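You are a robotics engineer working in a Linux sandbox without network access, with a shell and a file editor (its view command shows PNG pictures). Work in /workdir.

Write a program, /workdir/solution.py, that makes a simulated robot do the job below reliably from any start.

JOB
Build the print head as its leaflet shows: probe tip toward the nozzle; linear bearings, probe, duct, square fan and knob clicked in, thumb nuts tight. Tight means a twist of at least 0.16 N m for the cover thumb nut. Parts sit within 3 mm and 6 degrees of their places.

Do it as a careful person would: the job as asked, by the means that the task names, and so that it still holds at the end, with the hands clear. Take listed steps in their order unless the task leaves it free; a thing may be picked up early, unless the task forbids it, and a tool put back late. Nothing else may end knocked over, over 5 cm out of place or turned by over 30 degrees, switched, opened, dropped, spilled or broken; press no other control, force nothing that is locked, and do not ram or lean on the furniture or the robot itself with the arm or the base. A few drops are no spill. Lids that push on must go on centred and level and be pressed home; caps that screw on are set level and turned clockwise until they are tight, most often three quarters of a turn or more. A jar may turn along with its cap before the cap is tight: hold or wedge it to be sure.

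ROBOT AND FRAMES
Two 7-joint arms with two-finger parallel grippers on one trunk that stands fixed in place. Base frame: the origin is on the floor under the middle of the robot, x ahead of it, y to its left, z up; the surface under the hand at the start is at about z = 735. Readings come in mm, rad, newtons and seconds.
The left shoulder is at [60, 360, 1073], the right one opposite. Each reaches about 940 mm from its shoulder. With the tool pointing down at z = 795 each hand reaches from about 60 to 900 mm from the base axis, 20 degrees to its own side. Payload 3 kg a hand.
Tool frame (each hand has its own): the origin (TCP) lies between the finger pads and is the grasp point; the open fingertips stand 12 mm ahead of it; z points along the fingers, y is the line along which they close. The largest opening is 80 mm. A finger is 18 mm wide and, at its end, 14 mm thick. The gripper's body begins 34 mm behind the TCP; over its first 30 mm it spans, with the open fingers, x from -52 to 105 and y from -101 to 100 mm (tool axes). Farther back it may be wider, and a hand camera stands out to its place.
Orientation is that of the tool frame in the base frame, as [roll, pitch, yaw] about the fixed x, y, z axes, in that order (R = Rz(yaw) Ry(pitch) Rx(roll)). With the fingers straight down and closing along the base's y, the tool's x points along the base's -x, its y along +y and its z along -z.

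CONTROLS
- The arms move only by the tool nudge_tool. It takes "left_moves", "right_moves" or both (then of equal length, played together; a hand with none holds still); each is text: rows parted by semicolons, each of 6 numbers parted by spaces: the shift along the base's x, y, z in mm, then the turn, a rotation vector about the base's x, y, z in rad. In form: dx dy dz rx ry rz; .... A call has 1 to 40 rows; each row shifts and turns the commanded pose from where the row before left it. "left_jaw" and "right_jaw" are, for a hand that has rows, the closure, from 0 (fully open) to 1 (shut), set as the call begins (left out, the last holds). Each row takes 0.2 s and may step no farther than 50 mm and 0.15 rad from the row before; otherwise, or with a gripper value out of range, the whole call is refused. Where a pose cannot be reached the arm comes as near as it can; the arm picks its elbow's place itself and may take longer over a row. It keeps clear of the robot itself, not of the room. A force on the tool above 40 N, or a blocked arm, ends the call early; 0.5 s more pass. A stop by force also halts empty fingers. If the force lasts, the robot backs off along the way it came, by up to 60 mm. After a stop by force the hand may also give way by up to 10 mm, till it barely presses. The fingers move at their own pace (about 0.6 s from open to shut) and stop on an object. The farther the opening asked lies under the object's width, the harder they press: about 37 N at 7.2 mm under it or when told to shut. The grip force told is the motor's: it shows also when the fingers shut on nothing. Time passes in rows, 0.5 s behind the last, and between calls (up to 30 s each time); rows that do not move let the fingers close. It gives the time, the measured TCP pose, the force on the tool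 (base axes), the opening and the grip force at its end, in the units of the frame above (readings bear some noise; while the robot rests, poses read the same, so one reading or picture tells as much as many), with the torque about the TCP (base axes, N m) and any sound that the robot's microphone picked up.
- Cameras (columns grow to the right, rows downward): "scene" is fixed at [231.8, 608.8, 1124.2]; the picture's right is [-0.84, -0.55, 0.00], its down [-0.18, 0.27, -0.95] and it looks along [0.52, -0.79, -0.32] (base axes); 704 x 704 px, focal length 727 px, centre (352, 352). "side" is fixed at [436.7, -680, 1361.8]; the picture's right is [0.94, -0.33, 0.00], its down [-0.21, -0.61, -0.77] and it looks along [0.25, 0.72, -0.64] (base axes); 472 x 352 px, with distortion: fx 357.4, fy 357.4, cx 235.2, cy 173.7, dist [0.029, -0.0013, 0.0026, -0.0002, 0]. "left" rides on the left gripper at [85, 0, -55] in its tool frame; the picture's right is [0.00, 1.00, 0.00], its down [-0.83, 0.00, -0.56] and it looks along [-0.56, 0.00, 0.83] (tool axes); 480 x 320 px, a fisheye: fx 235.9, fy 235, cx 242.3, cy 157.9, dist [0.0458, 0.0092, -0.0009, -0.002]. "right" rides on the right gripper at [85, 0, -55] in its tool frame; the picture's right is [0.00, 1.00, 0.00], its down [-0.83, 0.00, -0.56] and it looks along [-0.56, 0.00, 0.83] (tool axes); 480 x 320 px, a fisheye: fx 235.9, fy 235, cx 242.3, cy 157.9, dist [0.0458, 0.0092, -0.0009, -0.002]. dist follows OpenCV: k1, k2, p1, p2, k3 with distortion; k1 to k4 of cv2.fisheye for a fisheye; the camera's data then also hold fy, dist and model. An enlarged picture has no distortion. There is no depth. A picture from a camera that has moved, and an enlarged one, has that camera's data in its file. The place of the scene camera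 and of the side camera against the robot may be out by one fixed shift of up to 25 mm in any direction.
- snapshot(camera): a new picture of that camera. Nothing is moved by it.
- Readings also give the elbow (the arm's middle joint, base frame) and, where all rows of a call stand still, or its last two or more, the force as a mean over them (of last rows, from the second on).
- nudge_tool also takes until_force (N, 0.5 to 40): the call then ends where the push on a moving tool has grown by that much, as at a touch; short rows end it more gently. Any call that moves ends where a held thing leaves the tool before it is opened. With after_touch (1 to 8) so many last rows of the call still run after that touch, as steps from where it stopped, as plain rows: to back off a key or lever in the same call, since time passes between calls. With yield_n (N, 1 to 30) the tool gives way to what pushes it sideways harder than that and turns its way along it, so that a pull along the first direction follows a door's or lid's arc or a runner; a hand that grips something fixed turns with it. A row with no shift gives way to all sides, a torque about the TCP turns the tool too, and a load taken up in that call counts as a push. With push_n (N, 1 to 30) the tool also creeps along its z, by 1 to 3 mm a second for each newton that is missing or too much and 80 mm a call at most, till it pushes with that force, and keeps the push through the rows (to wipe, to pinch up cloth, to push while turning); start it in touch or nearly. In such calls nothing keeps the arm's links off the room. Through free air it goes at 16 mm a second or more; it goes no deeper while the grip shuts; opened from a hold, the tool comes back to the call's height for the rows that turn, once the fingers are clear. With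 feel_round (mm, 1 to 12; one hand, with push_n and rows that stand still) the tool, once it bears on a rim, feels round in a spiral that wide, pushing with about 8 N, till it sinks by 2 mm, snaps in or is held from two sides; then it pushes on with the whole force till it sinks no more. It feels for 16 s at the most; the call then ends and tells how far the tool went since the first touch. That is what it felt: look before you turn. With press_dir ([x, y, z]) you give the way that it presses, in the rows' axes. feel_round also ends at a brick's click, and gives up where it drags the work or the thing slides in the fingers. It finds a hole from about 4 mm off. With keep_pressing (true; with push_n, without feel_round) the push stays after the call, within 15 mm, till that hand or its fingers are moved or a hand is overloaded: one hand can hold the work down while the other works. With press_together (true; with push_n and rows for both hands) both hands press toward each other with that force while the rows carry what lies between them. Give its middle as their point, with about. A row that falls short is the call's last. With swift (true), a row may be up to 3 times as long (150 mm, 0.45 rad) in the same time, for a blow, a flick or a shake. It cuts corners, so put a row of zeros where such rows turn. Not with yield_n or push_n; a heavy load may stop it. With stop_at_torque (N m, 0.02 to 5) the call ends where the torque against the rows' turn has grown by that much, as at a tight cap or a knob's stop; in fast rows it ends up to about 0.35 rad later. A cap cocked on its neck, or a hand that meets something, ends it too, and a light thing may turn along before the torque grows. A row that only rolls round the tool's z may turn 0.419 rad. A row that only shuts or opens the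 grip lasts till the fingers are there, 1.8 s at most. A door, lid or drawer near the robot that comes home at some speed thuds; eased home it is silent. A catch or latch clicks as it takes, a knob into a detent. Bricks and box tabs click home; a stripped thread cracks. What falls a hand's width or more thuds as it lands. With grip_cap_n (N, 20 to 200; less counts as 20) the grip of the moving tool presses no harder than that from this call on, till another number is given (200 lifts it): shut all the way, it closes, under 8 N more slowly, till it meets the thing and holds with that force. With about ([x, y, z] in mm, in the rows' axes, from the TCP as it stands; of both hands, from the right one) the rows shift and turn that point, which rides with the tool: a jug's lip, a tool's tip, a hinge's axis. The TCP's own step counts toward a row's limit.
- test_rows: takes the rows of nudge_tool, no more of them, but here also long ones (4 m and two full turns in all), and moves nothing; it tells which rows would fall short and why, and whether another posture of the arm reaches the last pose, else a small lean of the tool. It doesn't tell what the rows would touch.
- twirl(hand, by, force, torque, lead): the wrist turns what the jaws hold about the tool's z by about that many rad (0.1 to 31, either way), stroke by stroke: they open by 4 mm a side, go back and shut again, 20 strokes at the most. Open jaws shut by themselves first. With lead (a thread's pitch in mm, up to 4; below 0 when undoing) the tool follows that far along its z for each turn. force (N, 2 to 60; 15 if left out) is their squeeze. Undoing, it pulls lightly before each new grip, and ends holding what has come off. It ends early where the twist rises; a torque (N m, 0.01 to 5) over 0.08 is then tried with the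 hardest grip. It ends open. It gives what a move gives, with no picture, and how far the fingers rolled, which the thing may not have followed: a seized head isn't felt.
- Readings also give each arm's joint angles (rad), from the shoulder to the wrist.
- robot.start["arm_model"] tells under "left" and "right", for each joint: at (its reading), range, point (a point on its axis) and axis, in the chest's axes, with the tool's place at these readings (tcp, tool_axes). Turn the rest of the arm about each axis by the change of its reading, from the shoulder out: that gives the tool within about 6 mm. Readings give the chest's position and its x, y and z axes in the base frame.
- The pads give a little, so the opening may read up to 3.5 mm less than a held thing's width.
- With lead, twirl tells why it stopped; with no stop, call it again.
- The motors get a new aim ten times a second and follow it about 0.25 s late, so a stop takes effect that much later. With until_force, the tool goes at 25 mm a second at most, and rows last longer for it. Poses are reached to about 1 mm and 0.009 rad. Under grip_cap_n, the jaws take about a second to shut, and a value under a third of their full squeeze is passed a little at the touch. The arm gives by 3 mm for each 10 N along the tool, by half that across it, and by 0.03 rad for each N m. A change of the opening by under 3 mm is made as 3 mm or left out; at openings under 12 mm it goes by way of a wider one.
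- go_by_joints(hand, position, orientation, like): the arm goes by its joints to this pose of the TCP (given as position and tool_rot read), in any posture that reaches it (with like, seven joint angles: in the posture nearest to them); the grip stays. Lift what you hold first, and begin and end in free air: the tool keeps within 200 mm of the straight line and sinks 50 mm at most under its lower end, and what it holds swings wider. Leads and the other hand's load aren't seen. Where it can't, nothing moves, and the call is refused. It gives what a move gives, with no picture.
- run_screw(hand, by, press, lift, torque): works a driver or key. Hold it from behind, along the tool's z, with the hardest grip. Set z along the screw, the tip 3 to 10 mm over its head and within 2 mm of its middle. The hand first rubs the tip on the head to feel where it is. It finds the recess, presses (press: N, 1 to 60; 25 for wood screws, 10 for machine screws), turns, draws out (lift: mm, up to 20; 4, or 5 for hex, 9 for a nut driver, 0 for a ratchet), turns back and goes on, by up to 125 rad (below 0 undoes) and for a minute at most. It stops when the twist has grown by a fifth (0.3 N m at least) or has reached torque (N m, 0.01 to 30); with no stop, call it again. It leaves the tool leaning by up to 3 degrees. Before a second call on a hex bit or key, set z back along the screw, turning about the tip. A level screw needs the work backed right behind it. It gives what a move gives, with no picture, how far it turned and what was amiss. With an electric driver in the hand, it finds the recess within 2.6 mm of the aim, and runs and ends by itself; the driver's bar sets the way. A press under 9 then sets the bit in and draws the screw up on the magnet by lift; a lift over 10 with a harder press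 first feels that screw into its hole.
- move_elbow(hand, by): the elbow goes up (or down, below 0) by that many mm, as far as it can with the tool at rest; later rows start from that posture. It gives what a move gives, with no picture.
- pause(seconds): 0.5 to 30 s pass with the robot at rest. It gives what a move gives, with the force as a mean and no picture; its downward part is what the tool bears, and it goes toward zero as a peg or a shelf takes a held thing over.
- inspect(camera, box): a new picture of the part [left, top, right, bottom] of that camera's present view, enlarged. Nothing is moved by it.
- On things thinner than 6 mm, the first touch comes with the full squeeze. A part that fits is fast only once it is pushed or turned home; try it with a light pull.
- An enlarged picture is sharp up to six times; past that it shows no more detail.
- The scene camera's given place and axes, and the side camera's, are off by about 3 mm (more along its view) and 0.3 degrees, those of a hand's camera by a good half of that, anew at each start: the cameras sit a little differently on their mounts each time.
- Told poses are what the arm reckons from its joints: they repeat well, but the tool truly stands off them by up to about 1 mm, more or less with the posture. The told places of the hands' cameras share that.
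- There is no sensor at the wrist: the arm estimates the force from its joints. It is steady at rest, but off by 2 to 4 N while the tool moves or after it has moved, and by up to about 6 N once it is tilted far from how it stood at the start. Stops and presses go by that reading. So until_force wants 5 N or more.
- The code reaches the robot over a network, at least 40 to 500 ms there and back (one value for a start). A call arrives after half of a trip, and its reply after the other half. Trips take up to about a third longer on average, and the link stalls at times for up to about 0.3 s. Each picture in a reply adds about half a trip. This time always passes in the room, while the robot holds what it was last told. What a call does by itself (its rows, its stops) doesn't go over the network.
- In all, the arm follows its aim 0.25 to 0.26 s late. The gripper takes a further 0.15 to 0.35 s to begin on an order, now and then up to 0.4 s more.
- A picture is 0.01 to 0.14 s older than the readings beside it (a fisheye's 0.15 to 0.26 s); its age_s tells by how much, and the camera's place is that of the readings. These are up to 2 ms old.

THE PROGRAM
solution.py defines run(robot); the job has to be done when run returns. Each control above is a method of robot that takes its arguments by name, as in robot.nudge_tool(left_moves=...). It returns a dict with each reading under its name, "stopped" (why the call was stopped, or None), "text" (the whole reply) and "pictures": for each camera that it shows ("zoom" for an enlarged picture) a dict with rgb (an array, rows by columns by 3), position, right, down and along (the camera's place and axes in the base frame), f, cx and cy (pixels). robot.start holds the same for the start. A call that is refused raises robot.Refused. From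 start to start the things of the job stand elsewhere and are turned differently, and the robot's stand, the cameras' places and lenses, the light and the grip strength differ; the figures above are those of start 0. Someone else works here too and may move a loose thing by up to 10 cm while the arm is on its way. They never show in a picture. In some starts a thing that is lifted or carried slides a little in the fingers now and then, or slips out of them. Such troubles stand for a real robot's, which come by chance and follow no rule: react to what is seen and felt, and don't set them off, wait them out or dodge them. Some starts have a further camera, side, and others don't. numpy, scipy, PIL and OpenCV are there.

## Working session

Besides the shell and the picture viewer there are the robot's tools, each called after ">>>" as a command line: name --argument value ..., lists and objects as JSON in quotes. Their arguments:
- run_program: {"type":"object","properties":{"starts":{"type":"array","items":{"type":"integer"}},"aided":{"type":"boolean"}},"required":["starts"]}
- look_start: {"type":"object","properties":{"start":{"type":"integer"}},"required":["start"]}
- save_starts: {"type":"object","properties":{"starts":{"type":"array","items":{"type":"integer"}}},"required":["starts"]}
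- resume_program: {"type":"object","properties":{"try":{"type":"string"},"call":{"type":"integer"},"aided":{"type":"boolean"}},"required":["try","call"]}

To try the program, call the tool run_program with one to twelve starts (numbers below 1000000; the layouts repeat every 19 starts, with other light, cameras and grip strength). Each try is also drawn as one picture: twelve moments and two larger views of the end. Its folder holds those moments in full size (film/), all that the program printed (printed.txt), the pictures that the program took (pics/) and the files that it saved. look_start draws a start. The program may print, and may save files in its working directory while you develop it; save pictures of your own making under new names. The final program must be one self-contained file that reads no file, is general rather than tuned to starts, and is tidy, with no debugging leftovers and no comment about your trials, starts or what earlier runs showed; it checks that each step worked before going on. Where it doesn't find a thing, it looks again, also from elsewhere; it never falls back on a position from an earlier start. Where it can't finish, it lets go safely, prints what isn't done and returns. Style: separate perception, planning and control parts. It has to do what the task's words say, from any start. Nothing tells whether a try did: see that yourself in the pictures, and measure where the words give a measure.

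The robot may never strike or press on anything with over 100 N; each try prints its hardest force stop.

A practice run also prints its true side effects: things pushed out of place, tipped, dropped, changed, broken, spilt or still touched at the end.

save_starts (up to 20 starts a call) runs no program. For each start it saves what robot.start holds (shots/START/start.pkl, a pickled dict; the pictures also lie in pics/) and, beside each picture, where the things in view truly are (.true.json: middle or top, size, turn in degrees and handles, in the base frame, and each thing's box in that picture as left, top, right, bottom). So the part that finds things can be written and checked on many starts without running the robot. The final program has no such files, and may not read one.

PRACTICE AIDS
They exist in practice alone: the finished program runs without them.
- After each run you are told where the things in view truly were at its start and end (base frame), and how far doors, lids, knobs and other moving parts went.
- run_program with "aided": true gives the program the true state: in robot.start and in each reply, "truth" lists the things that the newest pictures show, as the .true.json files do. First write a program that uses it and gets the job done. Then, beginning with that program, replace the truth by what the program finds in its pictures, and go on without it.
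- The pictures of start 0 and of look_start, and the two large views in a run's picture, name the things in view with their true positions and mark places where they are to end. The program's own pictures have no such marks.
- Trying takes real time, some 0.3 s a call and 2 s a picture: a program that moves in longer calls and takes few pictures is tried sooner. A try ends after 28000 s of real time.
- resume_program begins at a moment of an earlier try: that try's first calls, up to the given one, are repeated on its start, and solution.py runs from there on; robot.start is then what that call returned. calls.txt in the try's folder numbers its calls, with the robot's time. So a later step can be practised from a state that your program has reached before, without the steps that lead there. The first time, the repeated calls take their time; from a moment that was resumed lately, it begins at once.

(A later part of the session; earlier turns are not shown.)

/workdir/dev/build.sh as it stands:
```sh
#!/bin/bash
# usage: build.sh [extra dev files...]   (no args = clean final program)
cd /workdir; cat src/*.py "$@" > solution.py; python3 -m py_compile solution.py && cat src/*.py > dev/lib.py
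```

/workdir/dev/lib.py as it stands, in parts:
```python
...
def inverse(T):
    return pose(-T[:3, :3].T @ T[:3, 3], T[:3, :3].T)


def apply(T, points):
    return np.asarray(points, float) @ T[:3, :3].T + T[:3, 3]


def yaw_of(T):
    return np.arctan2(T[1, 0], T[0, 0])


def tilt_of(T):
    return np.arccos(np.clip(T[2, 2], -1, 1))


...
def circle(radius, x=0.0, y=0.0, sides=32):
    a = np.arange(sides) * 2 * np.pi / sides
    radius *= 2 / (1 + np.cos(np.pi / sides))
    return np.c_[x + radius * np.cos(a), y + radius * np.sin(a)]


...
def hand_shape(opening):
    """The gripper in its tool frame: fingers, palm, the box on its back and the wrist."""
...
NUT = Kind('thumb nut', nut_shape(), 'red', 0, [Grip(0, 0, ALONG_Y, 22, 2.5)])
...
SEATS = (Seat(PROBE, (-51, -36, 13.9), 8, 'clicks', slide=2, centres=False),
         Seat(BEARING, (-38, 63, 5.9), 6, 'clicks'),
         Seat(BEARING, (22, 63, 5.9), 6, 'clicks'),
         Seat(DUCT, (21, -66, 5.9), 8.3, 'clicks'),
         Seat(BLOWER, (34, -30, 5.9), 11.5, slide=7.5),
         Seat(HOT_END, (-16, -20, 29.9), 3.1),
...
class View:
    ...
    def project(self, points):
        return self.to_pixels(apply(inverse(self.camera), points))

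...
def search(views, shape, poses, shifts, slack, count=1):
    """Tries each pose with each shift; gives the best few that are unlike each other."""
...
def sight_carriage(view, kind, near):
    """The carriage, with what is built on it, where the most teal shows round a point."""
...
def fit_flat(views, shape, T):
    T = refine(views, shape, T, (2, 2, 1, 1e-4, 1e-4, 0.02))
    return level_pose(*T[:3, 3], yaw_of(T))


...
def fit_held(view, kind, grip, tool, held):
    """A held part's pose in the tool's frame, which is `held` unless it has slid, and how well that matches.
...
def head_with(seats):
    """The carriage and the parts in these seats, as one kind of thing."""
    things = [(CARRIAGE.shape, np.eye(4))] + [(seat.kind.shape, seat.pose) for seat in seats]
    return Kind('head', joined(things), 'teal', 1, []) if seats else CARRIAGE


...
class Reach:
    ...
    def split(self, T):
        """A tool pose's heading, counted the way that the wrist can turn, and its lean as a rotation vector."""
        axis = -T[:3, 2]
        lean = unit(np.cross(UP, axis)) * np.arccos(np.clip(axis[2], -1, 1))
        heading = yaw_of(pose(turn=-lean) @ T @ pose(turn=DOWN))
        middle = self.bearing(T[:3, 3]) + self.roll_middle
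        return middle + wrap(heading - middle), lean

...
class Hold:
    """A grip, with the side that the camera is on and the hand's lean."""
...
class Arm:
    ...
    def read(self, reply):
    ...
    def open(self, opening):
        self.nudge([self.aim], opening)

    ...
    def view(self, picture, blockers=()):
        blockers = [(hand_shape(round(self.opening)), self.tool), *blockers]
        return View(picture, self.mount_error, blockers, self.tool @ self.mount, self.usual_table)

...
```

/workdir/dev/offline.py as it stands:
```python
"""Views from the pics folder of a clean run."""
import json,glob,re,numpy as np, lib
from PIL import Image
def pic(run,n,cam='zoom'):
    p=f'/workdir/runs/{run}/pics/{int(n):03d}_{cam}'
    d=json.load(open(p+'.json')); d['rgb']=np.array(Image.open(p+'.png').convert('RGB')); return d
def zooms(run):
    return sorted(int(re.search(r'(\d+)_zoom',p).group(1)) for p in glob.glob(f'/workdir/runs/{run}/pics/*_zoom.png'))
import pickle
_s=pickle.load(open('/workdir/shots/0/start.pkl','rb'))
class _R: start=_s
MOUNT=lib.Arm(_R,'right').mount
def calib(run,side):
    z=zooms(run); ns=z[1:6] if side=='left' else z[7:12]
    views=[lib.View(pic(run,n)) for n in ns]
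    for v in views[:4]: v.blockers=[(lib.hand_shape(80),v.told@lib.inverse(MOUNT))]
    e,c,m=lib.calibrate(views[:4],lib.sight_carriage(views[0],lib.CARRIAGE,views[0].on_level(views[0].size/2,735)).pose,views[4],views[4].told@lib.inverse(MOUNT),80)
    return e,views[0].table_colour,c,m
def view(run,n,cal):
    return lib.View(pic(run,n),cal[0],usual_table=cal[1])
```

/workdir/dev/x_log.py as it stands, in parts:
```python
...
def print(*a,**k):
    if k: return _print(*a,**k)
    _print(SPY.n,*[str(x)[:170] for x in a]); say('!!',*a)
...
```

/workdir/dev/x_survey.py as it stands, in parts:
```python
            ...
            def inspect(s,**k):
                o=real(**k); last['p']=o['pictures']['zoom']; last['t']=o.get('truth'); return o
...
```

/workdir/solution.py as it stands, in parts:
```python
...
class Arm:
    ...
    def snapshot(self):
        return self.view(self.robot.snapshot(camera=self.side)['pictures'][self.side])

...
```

```bash
cd /workdir && cat src/32_find.py src/34_bench.py
```

```text
GREYS = ('metal', 'black', 'white')


@dataclass(eq=False)
class Sighting:
    """A part, where it was seen and how well it matched."""
    kind: Kind
    pose: np.ndarray
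    score: float = 0.0
    views: int = 1

    @property
    def middle(self):
        return apply(self.pose, self.kind.shape.middle)

    @property
    def trust(self):
        """Colour and size make a match more telling."""
        return self.score + 0.3 * (self.kind.cue != 'metal') + 0.005 * self.kind.shape.radius + 0.3 * (1 - 1 / self.views)

    @property
    def is_sure(self):
        """Whether it has been seen well, and from two sides, so that it is no mere picture of a part."""
        return self.views > 1 and self.score > (0.72 if self.kind.cue == 'metal' else 0.6 if self.kind.cue == 'white' else 0.45)

    @property
    def cue_spot(self):
        return apply(self.pose, cue_of(self.kind)[0])

    def covers(self, points, margin=0.0):
        """Which points lie over the part's outline."""
        local = apply(inverse(self.pose), points)[..., :2]
        return np.all((local > self.kind.shape.low[:2] - margin) & (local < self.kind.shape.high[:2] + margin), axis=-1)


@lru_cache(maxsize=None)
def cue_of(kind):
    """The middle of a part's telling colour and the area that it covers, seen from above."""
    points = kind.shape.face_points[kind.shape.face_colours == kind.cue]
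    return points.mean(0), ConvexHull(points[:, :2]).volume


def spots(view, kind):
    """Points where a patch of about the part's colour and size shows."""
    middle, area = cue_of(kind)
    level = TABLE_Z + middle[2]
    cue = view.colours[kind.cue]
    if kind.cue == 'metal':
        blur = 0.6 * np.sqrt(area / np.pi) * view.scale_at(view.on_level(view.centre, level)) / 2
        small = cv2.resize(cue * view.relief, None, fx=0.5, fy=0.5, interpolation=cv2.INTER_AREA)
        blobs = cv2.GaussianBlur(small, (0, 0), blur) - cv2.GaussianBlur(small, (0, 0), 2.5 * blur)
        peaks = (blobs > 0.09) & (blobs == cv2.dilate(blobs, np.ones((int(2 * blur) * 2 + 1,) * 2)))
        return list(view.on_level(2 * np.argwhere(peaks)[:, ::-1] + 0.5, level))
    mask = (cue > 0.5) & (view.relief < 0.6) if kind.cue == 'white' else cue > 0.5
    outlines, _ = cv2.findContours(cv2.morphologyEx(np.uint8(mask), cv2.MORPH_OPEN, np.ones((3, 3))), cv2.RETR_LIST, cv2.CHAIN_APPROX_SIMPLE)
    patches = [cv2.moments(np.float32(view.on_level(outline[:, 0], level)[:, :2])) for outline in outlines if len(outline) > 3]
    return [np.array([m['m10'] / m['m00'], m['m01'] / m['m00'], level]) for m in patches if 0.4 * area < m['m00'] < 1.6 * area + 200]


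def bare_round(view, points):
    """How much bare table shows round the outline of these points."""
    pixels = view.project(points)
    outward = unit(circle(1.0, sides=48))
    outline = pixels[np.argmax(outward @ pixels.T, axis=1)]
    ring = np.concatenate([outline + outward * gap * view.scale_at(points[0]) for gap in (5, 9)])
    ring = ring[view.shows(view.on_level(ring, TABLE_Z))]
    return float(sample(view.colours['table'], ring[None]).mean()) if len(ring) else 0.0


def sightings(view, kind):
    """Everything in a view that may be this part, lying on the table."""
    middle, _ = cue_of(kind)
    room = lay(circle(np.linalg.norm(kind.shape.corners - middle, axis=1).max()), 0)
    found = [sight(view, kind, spot) for spot in spots(view, kind) if bare_round(view, spot + room) > 0.6]
    for part in found:
        outline = apply(part.pose, kind.shape.corners)
        part.score *= bare_round(view, outline) * view.shows(outline).mean()
    return found


def along_streaks(views, shape, T):
    """Turns a lying rod until it runs along the streaks of light on it."""
    turns = sorted(np.linspace(-0.25, 0.25, 51), key=abs)
    return T @ level_pose(yaw=turns[np.argmax(sum(streakiness(view, shape, T, 0.15, turns) for view in views))])


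def fit_lying(views, kind, T, slack, height_spread=0.01):
    """Fits the pose of a part that lies level."""
    reaches = (2.5 * slack, 1.5 * slack, slack)
    T = refine(views, kind.shape, T, (3, 3, height_spread, 1e-4, 1e-4, 0.1 if kind.turns else 1e-4), reaches=reaches)
    if kind.shape.axis:
        T = refine(views, kind.shape, along_streaks(views, kind.shape, T), (3, 3, height_spread, 1e-4, 1e-4, 1e-4), reaches=reaches)
    return T


def sight(view, kind, spot, reach=None):
    """The best pose on the table for a part whose telling colour is near `spot`."""
    shape, (middle, _) = kind.shape, cue_of(kind)
    slack = 0.5 + shape.radius / 50
    reach = reach or 4 + shape.radius / 4
    poses = [level_pose(*spot[:2], TABLE_Z, yaw) @ level_pose(*-middle[:2]) for yaw in kind.yaws(3 * slack / shape.radius)]
    found = [fit_lying([view], kind, T, slack) for T in search([view], shape, poses, shift_grid(reach, 1.2 * slack), slack, 3)]
    best = max(found, key=lambda T: score(view, shape, T) * bare_round(view, apply(T, shape.corners)))
    return Sighting(kind, best, score(view, shape, best))


def fit_closely(high, low, kind, T):
    """Fits a lying part, which the high view shows at T, to a close view from the side as well."""
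    T = search([low], kind.shape, [T], shift_grid(2.4, 0.3), 0.3)[0]
    return fit_lying([high, low], kind, T, 0.5, 0.2 if kind.shape.axis else 0.7)


def sight_carriage(view, kind, near):
    """The carriage, with what is built on it, where the most teal shows round a point."""
    pixels = np.argwhere(view.colours['teal'][::3, ::3] > 0.5)[:, ::-1] * 3
    points = view.on_level(pixels, TABLE_Z + 8)
    for radius in (170, 130, 110, 110, 110):
        close = points[np.linalg.norm((points - near)[:, :2], axis=1) < radius]
        if len(close) < 30:
            return Sighting(kind, pose(near))
        near = np.append(cv2.minAreaRect(np.float32(close[:, :2]))[0], TABLE_Z) if radius < 130 else close.mean(0)
    return sight(view, kind, near)


def fit_flat(views, shape, T):
    T = refine(views, shape, T, (2, 2, 1, 1e-4, 1e-4, 0.02))
    return level_pose(*T[:3, 3], yaw_of(T))


def fit_swivelled(view, shape, T, pivot):
    """The pose of a thing that may have been turned a little, clockwise, about an upright axis through the pivot."""
    poses = [turned_about(pivot, -turn * UP) @ T for turn in np.arange(0, 0.37, 0.03)]
    return fit_flat([view], shape, search([view], shape, poses, shift_grid(3, 1), 1.2)[0])


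def fit_held(view, kind, grip, tool, held):
    """A held part's pose in the tool's frame, which is `held` unless it has slid, and how well that matches.

    One view tells little of the distance, so a small miss is put down to the height at which the part was gripped.
    """
    shape = kind.shape
    swivel = 0.05 if grip.width < 6 else 0.01 if kind.turns else 1e-4
    kept = refine([view], shape, tool @ held, (0.05, 0.7, 0.7, 0.01, 0.02, swivel), tool)
    slack = 0.3 + shape.radius / 70
    poses = [tool @ pose(turn=(0, pitch, 0)) @ held for pitch in np.linspace(-0.3, 0.3, 13)]
    slid = [refine([view], shape, T, (1, 0.7, 1, 0.01, 0.03, swivel), tool)
            for T in search([view], shape, poses, shift_grid(10, 1.3 * slack, tool[:3, [0, 2]].T), slack, 2)]
    scores = [score(view, shape, T) for T in [kept] + slid]
    best = np.argmax(scores) if max(scores) > scores[0] + 0.12 else 0
    return inverse(tool) @ ([kept] + slid)[best], scores[best]


def fit_seated(views, kind, target):
    """The pose of a part that should be at the target."""
    T = refine(views, kind.shape, target, (0.4, 0.4, 2, 0.02, 0.02, 0.02 if kind.turns else 1e-4), reaches=(3, 2, 1.4, 1.0, 0.7, 0.5))
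    return Sighting(kind, T, min(score(view, kind.shape, T) for view in views))


def offset_along(view, shape, target):
    """How far a rod lies from the target along its axis; 0 if it does not show there."""
    offsets = np.arange(-8, 8.1, 0.25)
    axis = target[:3, :3] @ shape.axis
    T = search([view], shape, [shifted(target, aside * np.cross(UP, axis)) for aside in (-0.4, 0, 0.4)], np.outer(offsets, axis), 0.4)[0]
    return (T - target)[:3, 3] @ axis if score(view, shape, T) > 0.6 else 0.0


def strange_spots(views, kind, known, place, count=4):
    """Points round a place at which all views show a patch of a part's colour where none of the known things has it."""
    grid = np.array([shift_grid(130, 3) + (*place[:2], TABLE_Z + height) for height in np.arange(4, 76, 3)])
    alike = GREYS if kind.cue in GREYS else (kind.cue,)
    merit = np.ones(grid.shape[:2])
    for view in views:
        cue = view.colours[kind.cue].copy()
        for points in (apply(T, points) for shape, T in known for points, colour in shape.solids if colour in alike):
            cv2.fillConvexPoly(cue, cv2.convexHull(np.int32(view.project(points))), 0)
        cue = cv2.erode(cue, np.ones((7, 7))) * view.relief if kind.cue == 'metal' else cv2.morphologyEx(cue, cv2.MORPH_OPEN, np.ones((5, 5)))
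        blur = 0.6 * np.sqrt(cue_of(kind)[1] / np.pi) * view.scale_at(grid[0].mean(0))
        blobs = np.maximum(cv2.GaussianBlur(cue, (0, 0), blur) - cv2.GaussianBlur(cue, (0, 0), 3 * blur), 0)
        merit *= sample(np.pad(blobs, 1), view.project(grid) + 1) + 0.03
    found = []
    while len(found) < count and merit.max() > 0.08 ** len(views):
        found.append(grid.reshape(-1, 3)[merit.argmax()])
        merit[np.linalg.norm(grid - found[-1], axis=2) < kind.shape.radius + 10] = 0
    return found


def top_shows(views, kind, T):
    """From -1 to 1, whether the views bear out which side is the top: a fan has a light hub there, and the gear its teeth."""
    votes, weights = [0.0], [0.1]
    for view in views:
        facing = unit(apply(inverse(T), view.camera[:3, 3]) - kind.shape.middle)
        if kind.cue == 'black':
            hub = lay(circle(3, sides=8), kind.shape.high[2] * (facing[2] > 0))
            votes.append(np.sign(facing[2]) * (1 - 2 * view.mean_at(view.colours['black'], apply(T, hub))))
            weights.append(abs(facing[2]))
        elif kind is GEAR:
            ring = circle(7, sides=120)
            halves = [prism(ring[ring @ unit(facing[:2]) > 4], low, low + 2) for low in (9.5, 2.5)]
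            upper, lower = (view.mean_at(view.relief, apply(T, half)) for half in halves)
            votes.append((upper - lower) / (upper + lower + 0.1))
            weights.append(1 - facing[2] ** 2)
    return np.average(votes, weights=weights)


def sight_fallen(views, kind, spot):
    """The best pose, however tilted, for a part whose telling colour is at `spot`."""
    shape, (middle, _) = kind.shape, cue_of(kind)
    cube = np.array(list(itertools.product(range(-2, 3), repeat=3)))

    def height(T):
        return apply(T, shape.corners)[:, 2].min() - TABLE_Z

    def sunk(T):
        return max(0.0, -1 - height(T))

    def merit(part):
        edges = sum(len(view.edges_of(shape, part.pose)[0]) for view in views)
        return part.score + 0.2 * np.log(1 + edges) + 0.02 * part.pose[2, 2] + 0.3 * top_shows(views, kind, part.pose) - 0.04 * sunk(part.pose)

    def best_of(poses):
        fits = [kind.righted(refine(views, shape, T, (2, 2, 2, 0.1, 0.1, 0.1), pose(apply(T, shape.middle)))) for T in poses]
        found = [Sighting(kind, T, np.mean(sorted(score(view, shape, T) for view in views)[1:]), len(views)) for T in fits]
        return max(found, key=merit)

    def narrowed(poses, stages):
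        for step, count in stages:
            slack = 0.4 + step * shape.radius / 6
            best = search(views, shape, [shifted(T, sunk(T) * UP) for T in poses], 1.5 * slack * cube, slack, count)
            poses = [T @ turned_about(shape.middle, turn * step / 3) for T in best for turn in cube[np.abs(cube).max(1) < 2]]
        return best

    tumbled = [pose(spot) @ turn @ pose(-middle) for turn in kind.tumbles(0.4)]
    level = [level_pose(*spot, yaw) @ pose(-middle) for yaw in kind.yaws(0.1)]
    T = best_of(narrowed(tumbled, ((0.4, 24), (0.2, 12), (0.1, 6))) + narrowed(level, ((0.5, 4), (0.2, 3), (0.1, 2)))).pose
    overturned = [T @ turned_about(middle, np.pi * axis) for axis in unit(lay(circle(1, sides=120)[:60], 0))]
    return best_of([T, shifted(T, -height(T) * UP)] + narrowed(overturned, ((0.3, 4), (0.2, 3), (0.1, 2))))


def fine_pattern(view):
    """Three layers: where the picture shows the room, its fine detail at an even contrast, and where it shows bare table."""
    pixels = np.stack(np.meshgrid(*(np.arange(2, side, 4) for side in view.size)), -1)
    free = view.shows(view.camera[:3, 3] + 400 * view.rays(pixels.reshape(-1, 2))).reshape(pixels.shape[:2])
    free &= np.linalg.norm((pixels - view.centre) / view.size, axis=2) < 0.6
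    free = cv2.resize(cv2.erode(np.uint8(free), np.ones((5, 5))), tuple(view.size))
    grey = np.log(view.image.mean(2) + 5)
    fine = grey - cv2.GaussianBlur(grey, (0, 0), 3)
    fine /= np.sqrt(cv2.GaussianBlur(fine ** 2, (0, 0), 4) + (3 * np.median(np.abs(fine))) ** 2 + 1e-6)
    return np.dstack([free, fine * free, view.colours['table'] * free]).astype(np.float32)


def clutter_in(views, centre):
    """Points on whatever stands on the table, each at the height at which wide views from many places agree."""
    patterns = [fine_pattern(view) for view in views]
    grid = np.stack(np.meshgrid(np.arange(-360, 400, 20), np.arange(-560, 560, 20)), -1) + centre[:2]

    def layers_at(height):
        points = np.insert(grid, 2, TABLE_Z + height, axis=2)
        maps = [cv2.resize(np.float32(view.project(points)), None, fx=10, fy=10) for view in views]
        return np.moveaxis([sample(pattern, pixels) for pattern, pixels in zip(patterns, maps)], 3, 0)

    def agreement(height):
        shown, fine, _ = layers_at(height)
        pairs = np.maximum(shown.sum(0) * (shown.sum(0) - 1), 9)
        return cv2.GaussianBlur((fine.sum(0) ** 2 - (fine ** 2).sum(0)) / pairs, (0, 0), 2.5)[::3, ::3]

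    heights = np.arange(0, 280, 4.0)
    match = np.array([agreement(height).ravel() for height in heights])
    best, height = match.max(0), heights[match.argmax(0)]
    places = cv2.resize(grid, None, fx=10, fy=10)[::3, ::3].reshape(-1, 2)
    height[(best < 0.22) | outshone(views, np.c_[places, TABLE_Z + height], best)] = 0
    shown, _, table = layers_at(0).sum(1)[:, ::3, ::3].reshape(3, -1)
    return np.c_[places, TABLE_Z + height][table <= np.where(height > 12, 0.9, 0.15) * shown]


def outshone(views, points, merits):
    """Which points have, in most views, a much better one on their line of sight."""
    votes = np.zeros(len(points))
    for view in views:
        shown = view.shows(points)
        columns, rows = view.project(points[shown]).round().astype(int).T
        best = np.zeros(view.size[::-1], np.float32)
        np.maximum.at(best, (rows, columns), merits[shown])
        votes[shown] += np.sign(cv2.dilate(best, np.ones((5, 5)))[rows, columns] - 1.25 * merits[shown])
    return votes >= 0


LIKELY = 0.42   # the least score at which a part counts as seen


@lru_cache(maxsize=None)
def head_with(seats):
    """The carriage and the parts in these seats, as one kind of thing."""
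    things = [(CARRIAGE.shape, np.eye(4))] + [(seat.kind.shape, seat.pose) for seat in seats]
    return Kind('head', joined(things), 'teal', 1, []) if seats else CARRIAGE


@dataclass
class Bench:
    """What is known of the things on the table."""
    carriage: np.ndarray = None
    seated: list = field(default_factory=list)
    loose: list = field(default_factory=list)
    clutter: np.ndarray = field(default_factory=lambda: np.zeros((0, 3)))
    ground: list = field(default_factory=list)      # points where things were seen lying, so that there is table

    def open_seats(self):
        return [seat for seat in SEATS if seat not in self.seated]

    def mounted(self):
        return [(seat.kind.shape, self.carriage @ seat.pose) for seat in self.seated]

    def built(self):
        return [] if self.carriage is None else [(CARRIAGE.shape, self.carriage)] + self.mounted()

    def head(self):
        return head_with(tuple(self.seated))

    def landmark(self):
        """The shape by which to follow the carriage, and what hides some of it. At last, too little shows of the carriage alone."""
        return (CARRIAGE.shape, self.mounted()) if len(self.open_seats()) > 1 else (self.head().shape, [])

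    def things(self, but=None):
        built = [] if but is not None and but.kind is CARRIAGE else self.built()
        return built + [(part.kind.shape, part.pose) for part in self.parts() if part is not but]

    def obstacles(self, but=None):
        """Points on the kit's things."""
        return np.concatenate([np.zeros((0, 3))] + [apply(T, outer_points(shape)) for shape, T in self.things(but)])

    def note(self, found):
        """Takes in the sightings of one view. Of those that share a place, the most trusted stays."""
        before = list(self.loose)
        for new in found:
            if new.score < LIKELY or Sighting(CARRIAGE, self.carriage).covers(new.middle):
                continue
            old = next((old for old in before if old.kind is new.kind and np.linalg.norm(old.middle - new.middle) < 5), None)
            if old is None:
                self.loose.append(new)
                continue
            before.remove(old)
            old.views += 1
            if new.score > old.score:
                old.pose, old.score = new.pose, new.score
        kept = []
        for part in sorted(self.loose, key=lambda part: -part.trust):
            if not any(other.covers(part.middle, 5) or part.covers(other.middle, 5) for other in kept):
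                kept.append(part)
        self.loose = kept

    def candidates(self, kind):
        return sorted((part for part in self.loose if part.kind is kind), key=lambda part: -part.trust)

    def parts(self):
        """The most trusted sightings, as many of each kind as are still to be mounted."""
        wanted = [seat.kind for seat in self.open_seats()]
        return [part for kind in KINDS for part in self.candidates(kind)[:wanted.count(kind)] if part.trust > 0.8]

    def has_room_for(self, part):
        """Whether a part can be where it seems to be, without running into another."""
        points = apply(part.pose, part.kind.shape.face_points)
        return all(other.kind.shape.contains(apply(inverse(other.pose), points)).mean() < 0.1 for other in self.parts() if other.is_sure)

    def note_clutter(self, points):
        """Keeps those points that are not on the kit's own things."""
        things = [Sighting(CARRIAGE, self.carriage)] + self.parts()
        self.clutter = points[~np.any([thing.covers(points, 12) for thing in things], axis=0)]
        self.ground = np.concatenate([apply(thing.pose, thing.kind.shape.corners)[:, :2] for thing in things])
```

```bash
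cd /workdir/dev && cat > t40.py <<'E'
import offline as o, lib, numpy as np, cv2
from lib import *
np.set_printoptions(precision=2,suppress=True)
run='040_start127'
z=o.zooms(run); print(z[:16])
for side in ('left','right'):
    cal=o.calib(run,side); print(side, cal[0][:3,3], cal[2][:3,3], np.degrees(yaw_of(cal[2])), cal[3])
    if side=='left': L=cal
    else: R=cal
head=head_with(tuple(SEATS[:11]))
for cal,name in((L,'L'),(R,'R')):
  for n in (442,453,455,472,474,476,478):
    v=o.view(run,n,cal)
    tool=v.told@inverse(o.MOUNT)
    v.blockers=[(hand_shape(21 if n in(453,455) else 80 if n==442 else 6),tool)]
    s=sight_carriage(v,head,np.array([712,5,735.]))
    T=fit_flat([v],head.shape,s.pose)
    print(name,n,T[:3,3],np.degrees(yaw_of(T)).round(2),round(s.score,2),'stud',apply(T,(-50,22,54.5)),'tool',tool[:3,3])
E
python3 t40.py
```

```text
[5, 7, 9, 12, 14, 15, 21, 24, 26, 29, 31, 32, 35, 39, 42, 46]
left [-0.72  0.13  2.08] [780.38 -13.79 733.6 ] -125.86593833739319 0.9276126027107239
right [ 0.11  1.5  -0.88] [779.3  -12.92 734.9 ] -126.21090179115802 0.9105528593063354
L 442 [712.61   7.92 733.8 ] -115.7 0.83 stud [754.12  43.43 788.3 ] tool [739.44  13.86 852.14]
L 453 [712.07   5.57 733.38] -115.73 0.76 stud [753.6   41.06 787.88] tool [753.15  42.17 845.78]
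L 455 [712.7    5.04 734.45] -115.78 0.73 stud [754.25  40.49 788.95] tool [754.12  41.27 814.82]
L 472 [714.69   6.48 734.51] -115.6 0.87 stud [756.14  42.06 789.01] tool [ 647.2    43.31 1015.32]
L 474 [712.79   4.8  734.71] -115.79 0.87 stud [754.35  40.25 789.21] tool [664.6   -3.65 966.83]
L 476 [713.31   3.73 733.15] -115.54 0.89 stud [754.72  39.36 787.65] tool [761.79 141.62 966.44]
L 478 [713.42   5.83 733.4 ] -115.88 0.85 stud [755.04  41.21 787.9 ] tool [694.35  70.04 979.97]
R 442 [712.25   7.96 737.17] -115.91 0.75 stud [753.89  43.32 791.67] tool [739.44  13.86 852.14]
R 453 [712.24   5.88 736.86] -115.93 0.75 stud [753.89  41.22 791.36] tool [753.15  42.17 845.78]
R 455 [713.21   3.94 735.77] -116.01 0.53 stud [754.9   39.23 790.27] tool [754.12  41.27 814.82]
R 472 [715.39   5.4  737.38] -115.9 0.85 stud [757.02  40.77 791.88] tool [ 647.2    43.31 1015.32]
R 474 [713.94   5.35 735.89] -116.05 0.86 stud [755.66  40.61 790.39] tool [664.6   -3.65 966.83]
R 476 [712.8    3.77 736.69] -115.74 0.89 stud [754.34  39.26 791.19] tool [761.79 141.62 966.44]
R 478 [713.66   5.37 736.87] -116.12 0.86 stud [755.43  40.58 791.37] tool [694.35  70.04 979.97]
```

```bash
cd /workdir && cp solution.py dev/final_040.py && cat > dev/x_peek.py <<'E'


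def run(robot):
    np.set_printoptions(precision=2, suppress=True)
    s = robot.start
    for k in ('time_s', 'left_position', 'left_tool_rot', 'left_force', 'left_grip_width', 'left_gripper_force', 'left_joint angles', 'stopped', 'heard'):
        print(k, s.get(k))
    r = robot.inspect(camera='left', box=[160, 90, 320, 250])
    robot.snapshot(camera='left')
E
dev/build.sh dev/x_peek.py
```

```text
(no output)
```

>>> resume_program --try "040_start127" --call 414

```text
start 127: the program ran to its end; ended at 681 s after 2 calls; force stops 0; side effects: ph nut0 is still touched; picture: runs/041_start127/film.png
truly, at the start (base frame, mm): head carriage middle [779.0, -14.0, 767.0], turned -126.0 degrees; extruder motor middle [657.0, 244.0, 763.0], turned -165.0 degrees; extruder body middle [822.0, 228.0, 744.0], turned 171.0 degrees; drive gear middle [599.0, 287.0, 742.0], turned 95.0 degrees; idler wheel middle [557.0, 295.0, 740.0], turned -87.0 degrees; extruder cover middle [541.0, 167.0, 738.0], turned -170.0 degrees; hot end middle [711.0, 143.0, 743.0], turned 165.0 degrees; round blower middle [675.0, -234.0, 742.0], turned -24.0 degrees; cover thumb nut middle [619.0, 111.0, 741.0], turned -48.0 degrees; cover thumb nut middle [559.0, 72.0, 741.0], turned -149.0 degrees; feed knob middle [485.0, 97.0, 740.0], turned -116.0 degrees; square fan middle [633.0, -51.0, 740.0], turned -117.0 degrees; air duct middle [632.0, -156.0, 746.0], turned -68.0 degrees; bed probe middle [648.0, -332.0, 741.0], turned -137.0 degrees; linear bearing middle [560.0, -79.0, 742.0], turned -100.0 degrees; linear bearing middle [693.0, -297.0, 742.0], turned 77.0 degrees
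truly, at the end (base frame, mm): head carriage middle [713.0, 6.0, 767.0], turned -116.0 degrees; extruder motor middle [737.0, 4.0, 769.0], turned 64.0 degrees; extruder body middle [736.0, 3.0, 774.0], turned -116.0 degrees; drive gear middle [737.0, 4.0, 774.0], turned -132.0 degrees; idler wheel middle [744.0, 19.0, 776.0], turned -93.0 degrees; extruder cover middle [736.0, 4.0, 786.0], turned 64.0 degrees; hot end middle [690.0, 36.0, 773.0], turned -116.0 degrees; round blower middle [670.0, -11.0, 748.0], turned -116.0 degrees; cover thumb nut middle [755.0, 41.0, 805.0], turned -54.0 degrees; cover thumb nut middle [559.0, 72.0, 741.0], turned -149.0 degrees; feed knob middle [485.0, 97.0, 740.0], turned -116.0 degrees; square fan middle [625.0, -82.0, 740.0], turned -180.0 degrees; air duct middle [648.0, 24.0, 753.0], turned -117.0 degrees; bed probe middle [703.0, 68.0, 755.0], turned -116.0 degrees; linear bearing middle [760.0, -41.0, 748.0], turned 63.0 degrees; linear bearing middle [786.0, 13.0, 748.0], turned 64.0 degrees
time_s 680.6
left_position [755.0, 41.8, 809.3]
left_tool_rot [-3.138, 0.0, 1.299]
left_force [0.7, -0.4, 1.2]
left_grip_width 21.2
left_gripper_force 36.4
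left_joint angles [0.374, 1.031, 0.087, 1.141, -0.091, 0.977, -1.374]
stopped stopped in row 11 (left hand): the force on the tool changed by as much as was asked; the commanded pose now lies on the row's line, as far along as the tool got
heard None
```

```bash
cd /workdir/dev && ls ../runs/041_start127/pics | tail -5; cat > t41.py <<'E'
import offline as o, lib, numpy as np, cv2
from lib import *
from PIL import Image
np.set_printoptions(precision=2,suppress=True)
run='040_start127'
L=o.calib(run,'left')
held=inverse(Hold(NUT.grips[0],False,0.0).tool)
ims=[]
for r,n in ((run,452),(run,456),('041_start127',o.zooms('041_start127')[-1])):
    v=o.view(r,n,L); tool=v.told@inverse(o.MOUNT); v.blockers=[(hand_shape(21),tool)]
    h,s=fit_held(v,NUT,NUT.grips[0],tool,held)
    print(n,h[:3,3],round(s,2),'tilt',round(tilt_of(tool@h),3),'nut',(tool@h)[:3,3],'tool',tool[:3,3])
    im=np.ascontiguousarray(o.pic(r,n)['rgb'])
    pts=v.project(apply(tool@h,NUT.shape.corners))
    for p in pts: cv2.circle(im,tuple(int(x) for x in p),1,(0,255,0),-1)
    ims.append(im)
Image.fromarray(np.hstack(ims)).save('../pics/a.png')
E
python3 t41.py
```

```text
463_zoom.json
463_zoom.png
464_left.json
464_left.png
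452 [-0.12 -0.05 13.21] 0.72 tilt 0.01 nut [753.21  41.92 832.56] tool [753.27  42.07 845.77]
456 [-0.09 -0.06 13.19] 0.71 tilt 0.016 nut [753.86  41.19 801.59] tool [754.    41.4  814.78]
463 [-0.54 -0.08 13.2 ] 0.84 tilt 0.04 nut [755.18  40.36 795.92] tool [755.43  40.87 809.12]
```

View /workdir/pics/a.png

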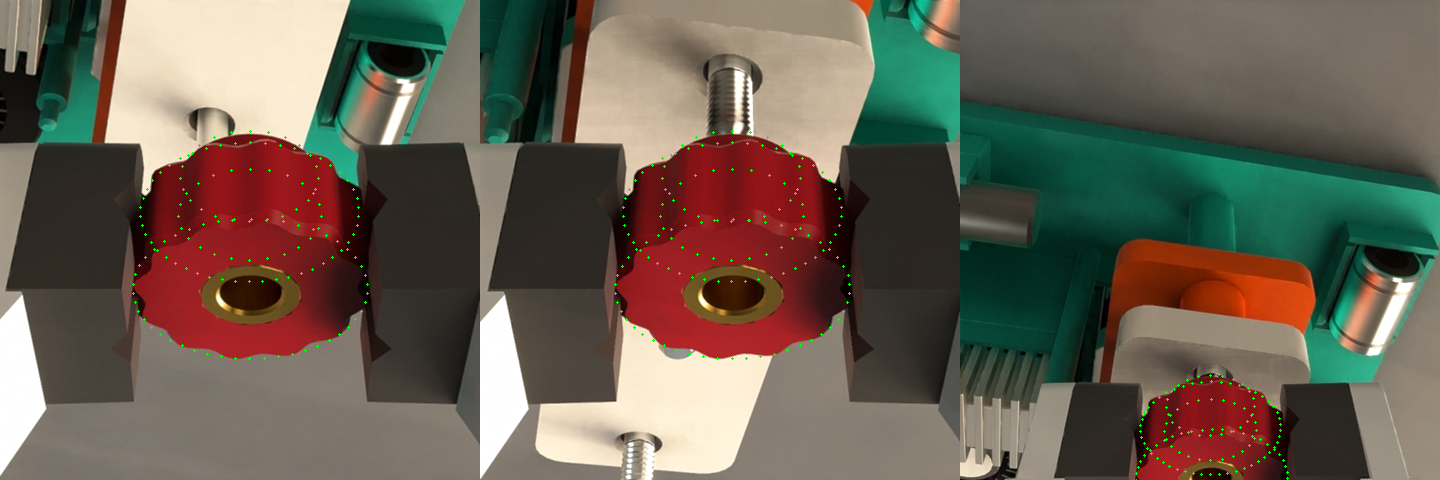

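```bash
cd /workdir && cat dev/x_log.py | head -80; grep -n "insert" runs/036_start89/calls2.txt | head -30; sed -n '/^def nut_shape/,/^$/p' src/20_kit.py
```

```text
import pickle,time,sys,traceback,io
np.set_printoptions(precision=1,suppress=True,linewidth=200)
LOG=[]; SPY=None; FLOG=open('log.txt','w')
NAMES={'bed probe':'probe','linear bearing':'bearing','air duct':'duct','round blower':'blower','extruder motor':'motor','extruder cover':'cover','cover thumb nut':'thumb nut','feed knob':'knob','head carriage':'carriage'}
KIND={k.name:k for k in KINDS+(CARRIAGE,)}
_print=print
def say(*a): _print(SPY.n,*a,file=FLOG,flush=True)
def print(*a,**k):
    if k: return _print(*a,**k)
    _print(SPY.n,*[str(x)[:170] for x in a]); say('!!',*a)
def true_pose(e):
    k=KIND[NAMES.get(e['name'],e['name'])]
    return k,level_pose(*e['centre'],np.radians(e['yaw']))@pose(-k.shape.middle)
class Spy:
    def __init__(s,r): s.r=r; s.start=r.start; s.Refused=r.Refused; s.n=0; s.f=open('calls2.txt','w')
    def __getattr__(s,name):
        def call(**k):
            try: o=getattr(s.r,name)(**k)
            finally: s.n+=1
            for p in (o.get('pictures') or {}).values(): p['n']=s.n
            side='left' if 'left_moves' in k or k.get('hand')=='left' else 'right'
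            if f'{side}_position' in o:
                kk={a[-7:]:(b.count(';')+1 if 'moves' in a else round(float(b),2) if isinstance(b,float) else b) for a,b in k.items()}
                extra=[l for l in o['text'].split('\n') if not l.startswith(('left_','right_','time_s','chest','stops so far')) and 'joints allow' not in l]
                print(s.n,'t%.0f'%o['time_s'],name[:5],side[0],kk,o[side+'_position'],'F',o[side+'_force'],'Mz',o[side+'_moment'][2],'w',o[side+'_grip_width'],o[side+'_gripper_force'],'q',np.array(o[side+'_joint angles'])[[0,1,2,6]],'|',' '.join(extra).replace(': the force on the tool changed by as much as was asked; the commanded pose now lies on the row\'s line, as far along as the tool got','')[:400],file=s.f,flush=True)
            else: print(s.n,name,k.get('camera'),file=s.f,flush=True)
            return o
        return call
_vinit=View.__init__
def _init(self,picture,*a,**k):
    _vinit(self,picture,*a,**k); self.meta={q:v for q,v in picture.items() if q!='rgb'}
View.__init__=_init
def d6(A,B):
    D=inverse(A)@B; return '%s%s'%(D[:3,3],np.degrees(turn_between(np.eye(4),D)))
def plain(x):
    if isinstance(x,View): return dict(view=x.meta,err=inverse(x.told)@x.camera,told=x.told,blockers=plain(x.blockers),usual=x.usual_table)
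    if isinstance(x,Shape): return ('shape',next((q.name for q in KIND.values() if q.shape is x),None) or (len(x.solids)>20 and 'head') or int(round(2*abs(x.corners[:,1][x.corners[:,2]>11]).min())))
    if isinstance(x,Kind): return ('kind',x.name)
    if isinstance(x,Grip): return ('grip',vars(x))
    if isinstance(x,Seat): return ('seat',SEATS.index(x))
    if isinstance(x,Sighting): return ('sighting',x.kind.name,x.pose.copy(),x.score,x.views)
    if isinstance(x,Bench): return ('bench',x.carriage,plain(x.seated),plain(x.loose),x.clutter,x.ground)
    if isinstance(x,(list,tuple)): return [plain(y) for y in x]
    return x
DEPTH=[0]
def record(name,tell):
    f=globals()[name]
    def g(*a):
        if DEPTH[0]: return f(*a)
        args=plain(a); DEPTH[0]+=1
        try: r=f(*a); t=tell(r,*a)
        finally: DEPTH[0]-=1
        LOG.append((SPY.n,name,args,plain(r)))
        if t: say(name,t)
        return r
    globals()[name]=g
record('sightings',lambda r,v,k:None)
record('sight',lambda r,v,k,*a:'%s %.2f %s'%(k.name,r.score,r.middle))
record('sight_carriage',lambda r,*a:'%.2f %s'%(r.score,r.pose[:3,3]))
record('calibrate',lambda r,*a:'%s %s'%(d6(np.eye(4),r[0]),r[1][:3,3]))
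record('fit_lying',lambda r,vs,k,T,*a:'%s %.2f'%(d6(T,r),score(vs[-1],k.shape,r)))
record('fit_closely',lambda r,h,l,k,T:'%s %.2f %.2f'%(d6(T,r),score(h,k.shape,r),score(l,k.shape,r)))
record('strange_spots',lambda r,*a:str(r))
record('sight_fallen',lambda r,vs,k,sp:'%s %.2f %s tilt %.0f'%(k.name,r.score,r.middle,np.degrees(tilt_of(r.pose))))
record('fit_flat',lambda r,vs,sh,T,*a:'%s %.2f'%(d6(T,r),score(vs[-1],sh,r)))
record('fit_swivelled',lambda r,v,sh,T,*a:'%s %.2f'%(d6(T,r),score(v,sh,r)))
record('fit_held',lambda r,v,k,g,tool,held,*a:'%s %.2f'%(d6(np.eye(4),r[0]@inverse(held)),r[1]))
record('fit_seated',lambda r,vs,k,T,*a:'%s %.2f'%(d6(T,r.pose),r.score))
record('offset_along',lambda r,*a:'%.2f'%r)
record('clutter_in',lambda r,*a:len(r))
def trace(name,tell,after=None):
    f=getattr(Builder,name)
    def g(self,*a):
        if tell: say('>',name,tell(self,*a))
        r=f(self,*a)
        if after: say('<',name,after(self,r))
        return r
    setattr(Builder,name,g)
def nut_shape():
    return Shape([(post(10.7, 4.6, 12.9, sides=48), 'red'), (post(7, 0, 4.6), 'red')], [rim(4.55, 13), rim(2.8, 13), rim(2.8, 0)], 0.6)
```

```bash
cd /workdir && sed -n '80,120p' dev/x_log.py; grep -n "thumb nut" runs/036_start89/log.txt | head -20
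```

```text
    setattr(Builder,name,g)
def _mount(b,seat):
    LOG.append((SPY.n,'mount',plain([seat,b.bench]),{s:(a.mount_error,a.usual_table,a.aim,a.mount) for s,a in b.arms.items()}))
    pickle.dump(LOG,open('log.pkl','wb')); return '======== '+seat.kind.name
trace('mount',_mount)
trace('take',lambda b,p,c:'%s %s %.2f v%d %s g%d f%d lean %.2f play %d cost %.1f'%(p.kind.name,p.middle,p.score,p.views,c.side,p.kind.grips.index(c.hold.grip),c.hold.flipped,c.hold.lean,c.take.play,c.cost),lambda b,r:b.arm.opening)
trace('rescue',lambda b,p:p.kind.name,lambda b,r:'')
trace('lay_down',lambda b,T,s:T[:3,3]); trace('press',lambda b,s:'',lambda b,r:b.arm.sounds)
trace('turn_nut',None,lambda b,r:'%.2f %.2f push %.1f'%(b.turned,r,(b.arm.tool-b.arm.aim)[2,3])); trace('screw',lambda b,s:'',lambda b,r:r)
_resc=Planner.rescue
def _rs(self,part):
    LOG.append((SPY.n,'rescue',plain([part,self.bench]),None)); w=_resc(self,part); put=w and w.put
    if w: say('way',w.side,w.take[:3,3],'lean %.2f > %.2f open %.0f cost %.1f tilt after %.0f'%(np.arcsin(w.take[2,0]),np.arcsin(put[2,0]),w.opening,w.cost,np.degrees(part.kind.tilt((put@w.held)[2,:3]))),put[:3,3])
    return w
Planner.rescue=_rs
_lower=Arm.lower
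def _lw(self,goal,force,*a):
    r=_lower(self,goal,force,*a); say('lower',force,r,(self.tool-goal)[:3,3],self.sounds); return r
Arm.lower=_lw
_run=run
def run(robot):
    global SPY
    SPY=Spy(robot); t0=time.time()
    try: _run(SPY)
    except Exception: traceback.print_exc(file=sys.stdout)
    pickle.dump(LOG,open('log.pkl','wb')); _print('real %.0f cpu %.0f'%(time.time()-t0,time.process_time()))
218:419 > mount ======== thumb nut
219:419 > take thumb nut [619.4 111.6 741.5] 0.83 v2 left g0 f0 lean 0.00 play 14 cost 0.1
220:424 sight thumb nut 0.70 [619.4 111.9 741.5]
285:530 > mount ======== thumb nut
286:532 sight thumb nut 0.82 [558.9  72.6 741.5]
287:532 > take thumb nut [558.9  72.6 741.5] 0.82 v2 right g0 f0 lean 0.00 play 14 cost 0.0
288:538 sight thumb nut 0.73 [558.5  71.4 741.5]
```

```bash
cd /workdir && sed -n '218,240p' runs/036_start89/log.txt; cat > dev/t42.py <<'E'
import glob,re,sys
for d in sorted(glob.glob('/workdir/runs/03[2356]_start*')):
    L=open(d+'/log.txt').read().split('\n'); C={int(l.split()[0]):l for l in open(d+'/calls2.txt') if l[0].isdigit()}
    cur=None; out=[]
    cal=[re.findall(r'\[([^\]]*)\]$',l)[0].split()[-1] for l in L if ' calibrate ' in l]
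    for k,l in enumerate(L):
        if '> mount' in l: cur=l.split('== ')[1]
        if cur=='thumb nut' and ' lower 12 ' in l and 'fit_held' in L[k-1]:
            n=int(l.split()[0]); c=C[n]
            z=re.search(r'\} \[([^\]]*)\]',c).group(1).split(',')[2]
            dz=float(re.search(r'\[([^\]]*)\]',l).group(1).split()[2])
            row=re.search(r'row (\d+)',c)
            out.append('%s z%s d%.1f r%s'%(c.split()[3],z,15.5-dz,row and row.group(1)))
    print(d[-11:],cal,' | '.join(out))
E
python3 dev/t42.py
```

```text
419 > mount ======== thumb nut
419 > take thumb nut [619.4 111.6 741.5] 0.83 v2 left g0 f0 lean 0.00 play 14 cost 0.1
424 sight thumb nut 0.70 [619.4 111.9 741.5]
426 lower 12 False [-0.1  0.4 -0.6] []
427 fit_closely [0.  0.  0.2][ 0. -0. -0.] 0.70 0.67
428 lower 10 False [0.2 0.2 0.6] []
430 < take 21.3
432 fit_held [-0.  -0.  -0.2][0.  0.2 0. ] 0.74
433 fit_flat [-1.2  0.1  0.1][0.  0.  0.1] 0.90
435 fit_flat [0.  0.1 0.3][0. 0. 0.] 0.79
436 fit_held [-0.  -0.  -0.2][0.1 0.  0. ] 0.72
440 lower 12 True [ 0.7  0.2 10.8] []
441 > screw 
444 lower 12 False [ 0.1  0.5 -0.6] []
449 < turn_nut 5.00 -0.09 push 6.8
450 fit_swivelled [-0.2  1.6 -0.5][ 0.   0.  -0.3] 0.71
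455 < turn_nut 10.00 0.03 push 5.9
456 fit_swivelled [0.2 0.4 0.1][0.  0.  0.2] 0.84
461 < turn_nut 15.00 0.03 push 6.5
462 fit_swivelled [-0.3 -0.1  0.2][ 0.   0.  -0.1] 0.79
467 < turn_nut 20.00 -0.01 push 6.7
468 fit_swivelled [-0.4 -0.3 -0.2][ 0.   0.  -0.3] 0.81
473 < turn_nut 25.00 -0.05 push 6.9
032_start57 ['735.6', '735.4'] l z 809.0 d5.2 r12 | r z 808.9 d5.1 r10
032_start58 ['735.8', '734.7'] r z 808.4 d5.0 r12 | r z 809.1 d4.1 r10
032_start59 ['735.4', '735.2'] r z 809.0 d5.2 r11 | r z 811.2 d4.3 r11
032_start60 ['735.5', '735.4'] l z 808.9 d4.3 r10 | r z 808.8 d4.7 r10
032_start61 ['735.9', '735.4'] l z 808.7 d5.4 r11 | l z 811.9 d1.9 r9 | l z 808.6 d4.6 r11
032_start62 ['735.', '734.7'] l z 812.4 d1.8 r8 | l z 812.8 d1.2 r8 | l z 812.9 d0.9 r6 | l z 809.4 d4.3 r8 | l z 812.0 d2.2 r6 | l z 808.7 d4.6 r11
032_start63 ['736.', '735.1'] l z 811.3 d2.6 r9 | l z 807.9 d4.9 r11 | l z 810.5 d4.0 r11
032_start64 ['735.2', '735.'] r z 809.0 d4.8 r8 | l z 807.9 d4.2 r10
032_start65 ['735.6', '735.2'] r z 808.8 d5.0 r9 | l z 808.4 d5.4 r11
032_start66 ['734.8', '735.8'] r z 808.7 d5.1 r11 | r z 808.9 d4.6 r11
032_start67 ['735.2', '733.9'] l z 808.1 d4.9 r11 | l z 807.9 d4.9 r12
032_start68 ['735.2', '734.8'] l z 808.1 d5.0 r10 | l z 809.4 d5.4 r11
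033_start69 ['735.', '735.4'] l z 808.9 d4.5 r11 | l z 809.2 d4.6 r11
033_start70 ['735.6', '735.'] l z 807.6 d5.6 r13 | r z 809.1 d4.6 r12
033_start71 ['735.7', '735.1'] l z 814.2 d1.3 r9 | l z 813.4 d1.6 r9 | l z 810.4 d3.8 r11 | r z 807.4 d5.9 r9
033_start72 ['734.5', '735.3'] l z 809.1 d4.7 r11 | l z 808.2 d4.3 r8
033_start73 ['735.4', '735.6'] l z 809.0 d4.4 r10 | l z 810.9 d2.0 r9 | l z 811.2 d1.5 r8 | l z 811.5 d1.3 r8 | l z 811.7 d0.9 r8 | l z 807.8 d5.0 r11
033_start74 ['735.', '734.9'] l z 808.9 d5.2 r11 | l z 808.8 d5.3 r11
033_start75 ['734.5', '734.9'] l z 808.6 d5.1 r12 | l z 807.6 d5.2 r9
033_start76 ['739.4', '735.1'] l z 813.9 d3.2 r11
033_start77 ['735.8', '735.1'] r z 809.3 d3.9 r7 | r z 808.4 d5.7 r12
033_start78 ['735.5', '734.4'] r z 808.0 d6.0 r9 | r z 808.8 d5.8 r12
033_start79 ['735.6', '735.3'] l z 809.3 d4.9 r11 | r z 808.4 d4.4 r10
033_start80 ['734.9', '735.5'] l z 808.2 d4.7 r9 | l z 807.7 d5.9 r10
035_start72 ['735.', '735.5'] l z 808.9 d5.1 r11 | l z 808.3 d4.6 r11
035_start76 ['735.1', '734.9'] l z 808.2 d5.1 r13 | r z 808.5 d5.6 r12
035_start77 ['735.7', '735.6'] r z 808.6 d5.1 r11 | r z 808.7 d5.3 r11
035_start80 ['734.9', '735.3'] l z 808.8 d4.6 r10 | l z 808.3 d6.0 r11
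035_start81 ['735.2', '735.6'] l z 808.5 d4.8 r11 | l z 808.4 d4.8 r11
035_start82 ['735.6', '735.3'] l z 809.0 d4.3 r11 | l z 808.3 d5.2 r11
035_start83 ['735.4', '735.'] l z 810.5 d5.0 r11 | r z 808.1 d5.0 r10
035_start84 ['735.', '734.9'] r z 808.4 d5.3 r11 | l z 807.4 d5.8 r10
035_start85 ['734.5', '735.3'] l z 807.9 d5.3 r11 | r z 808.5 d4.4 r7
035_start86 ['735.5', '735.5'] r z 809.6 d4.9 r11 | l z 808.2 d5.5 r9
035_start87 ['734.6', '734.9'] l z 808.5 d4.5 r10 | l z 807.1 d5.2 r11
035_start88 ['735.1', '735.2'] l z 809.6 d4.5 r11 | r z 808.2 d4.6 r11
36_start100 ['734.8', '735.6'] l z 811.6 d1.7 r9 | l z 808.7 d4.9 r11 | l z 808.2 d5.0 r11
036_start89 ['735.5', '735.1'] l z 809.9 d4.7 r13 | r z 809.3 d5.1 r12
036_start90 ['735.8', '734.9'] l z 809.5 d5.2 r11 | l z 809.5 d4.9 r11
036_start91 ['735.3', '735.4'] l z 808.4 d5.2 r11 | l z 809.0 d4.9 r11
036_start92 ['735.9', '735.7'] l z 808.4 d5.0 r11 | l z 809.2 d4.9 r10
036_start93 ['735.', '734.8'] l z 809.5 d5.6 r11 | l z 808.3 d5.2 r11
036_start94 ['735.1', '735.'] l z 808.7 d5.0 r11 | l z 808.7 d4.9 r12
036_start95 ['735.2', '735.3'] l z 808.0 d5.4 r11 | r z 812.8 d2.5 r9 | r z 809.7 d4.0 r8
036_start96 ['734.9', '735.2'] r z 807.7 d4.8 r12 | r z 809.1 d4.9 r13
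036_start97 ['734.3', '735.'] r z 809.1 d4.3 r9 | r z 808.9 d5.3 r8
036_start98 ['735.2', '735.4'] l z 808.9 d4.9 r10 | r z 808.9 d5.5 r11
036_start99 ['735.5', '734.6'] l z 808.2 d5.3 r11 | l z 808.5 d5.6 r12
```

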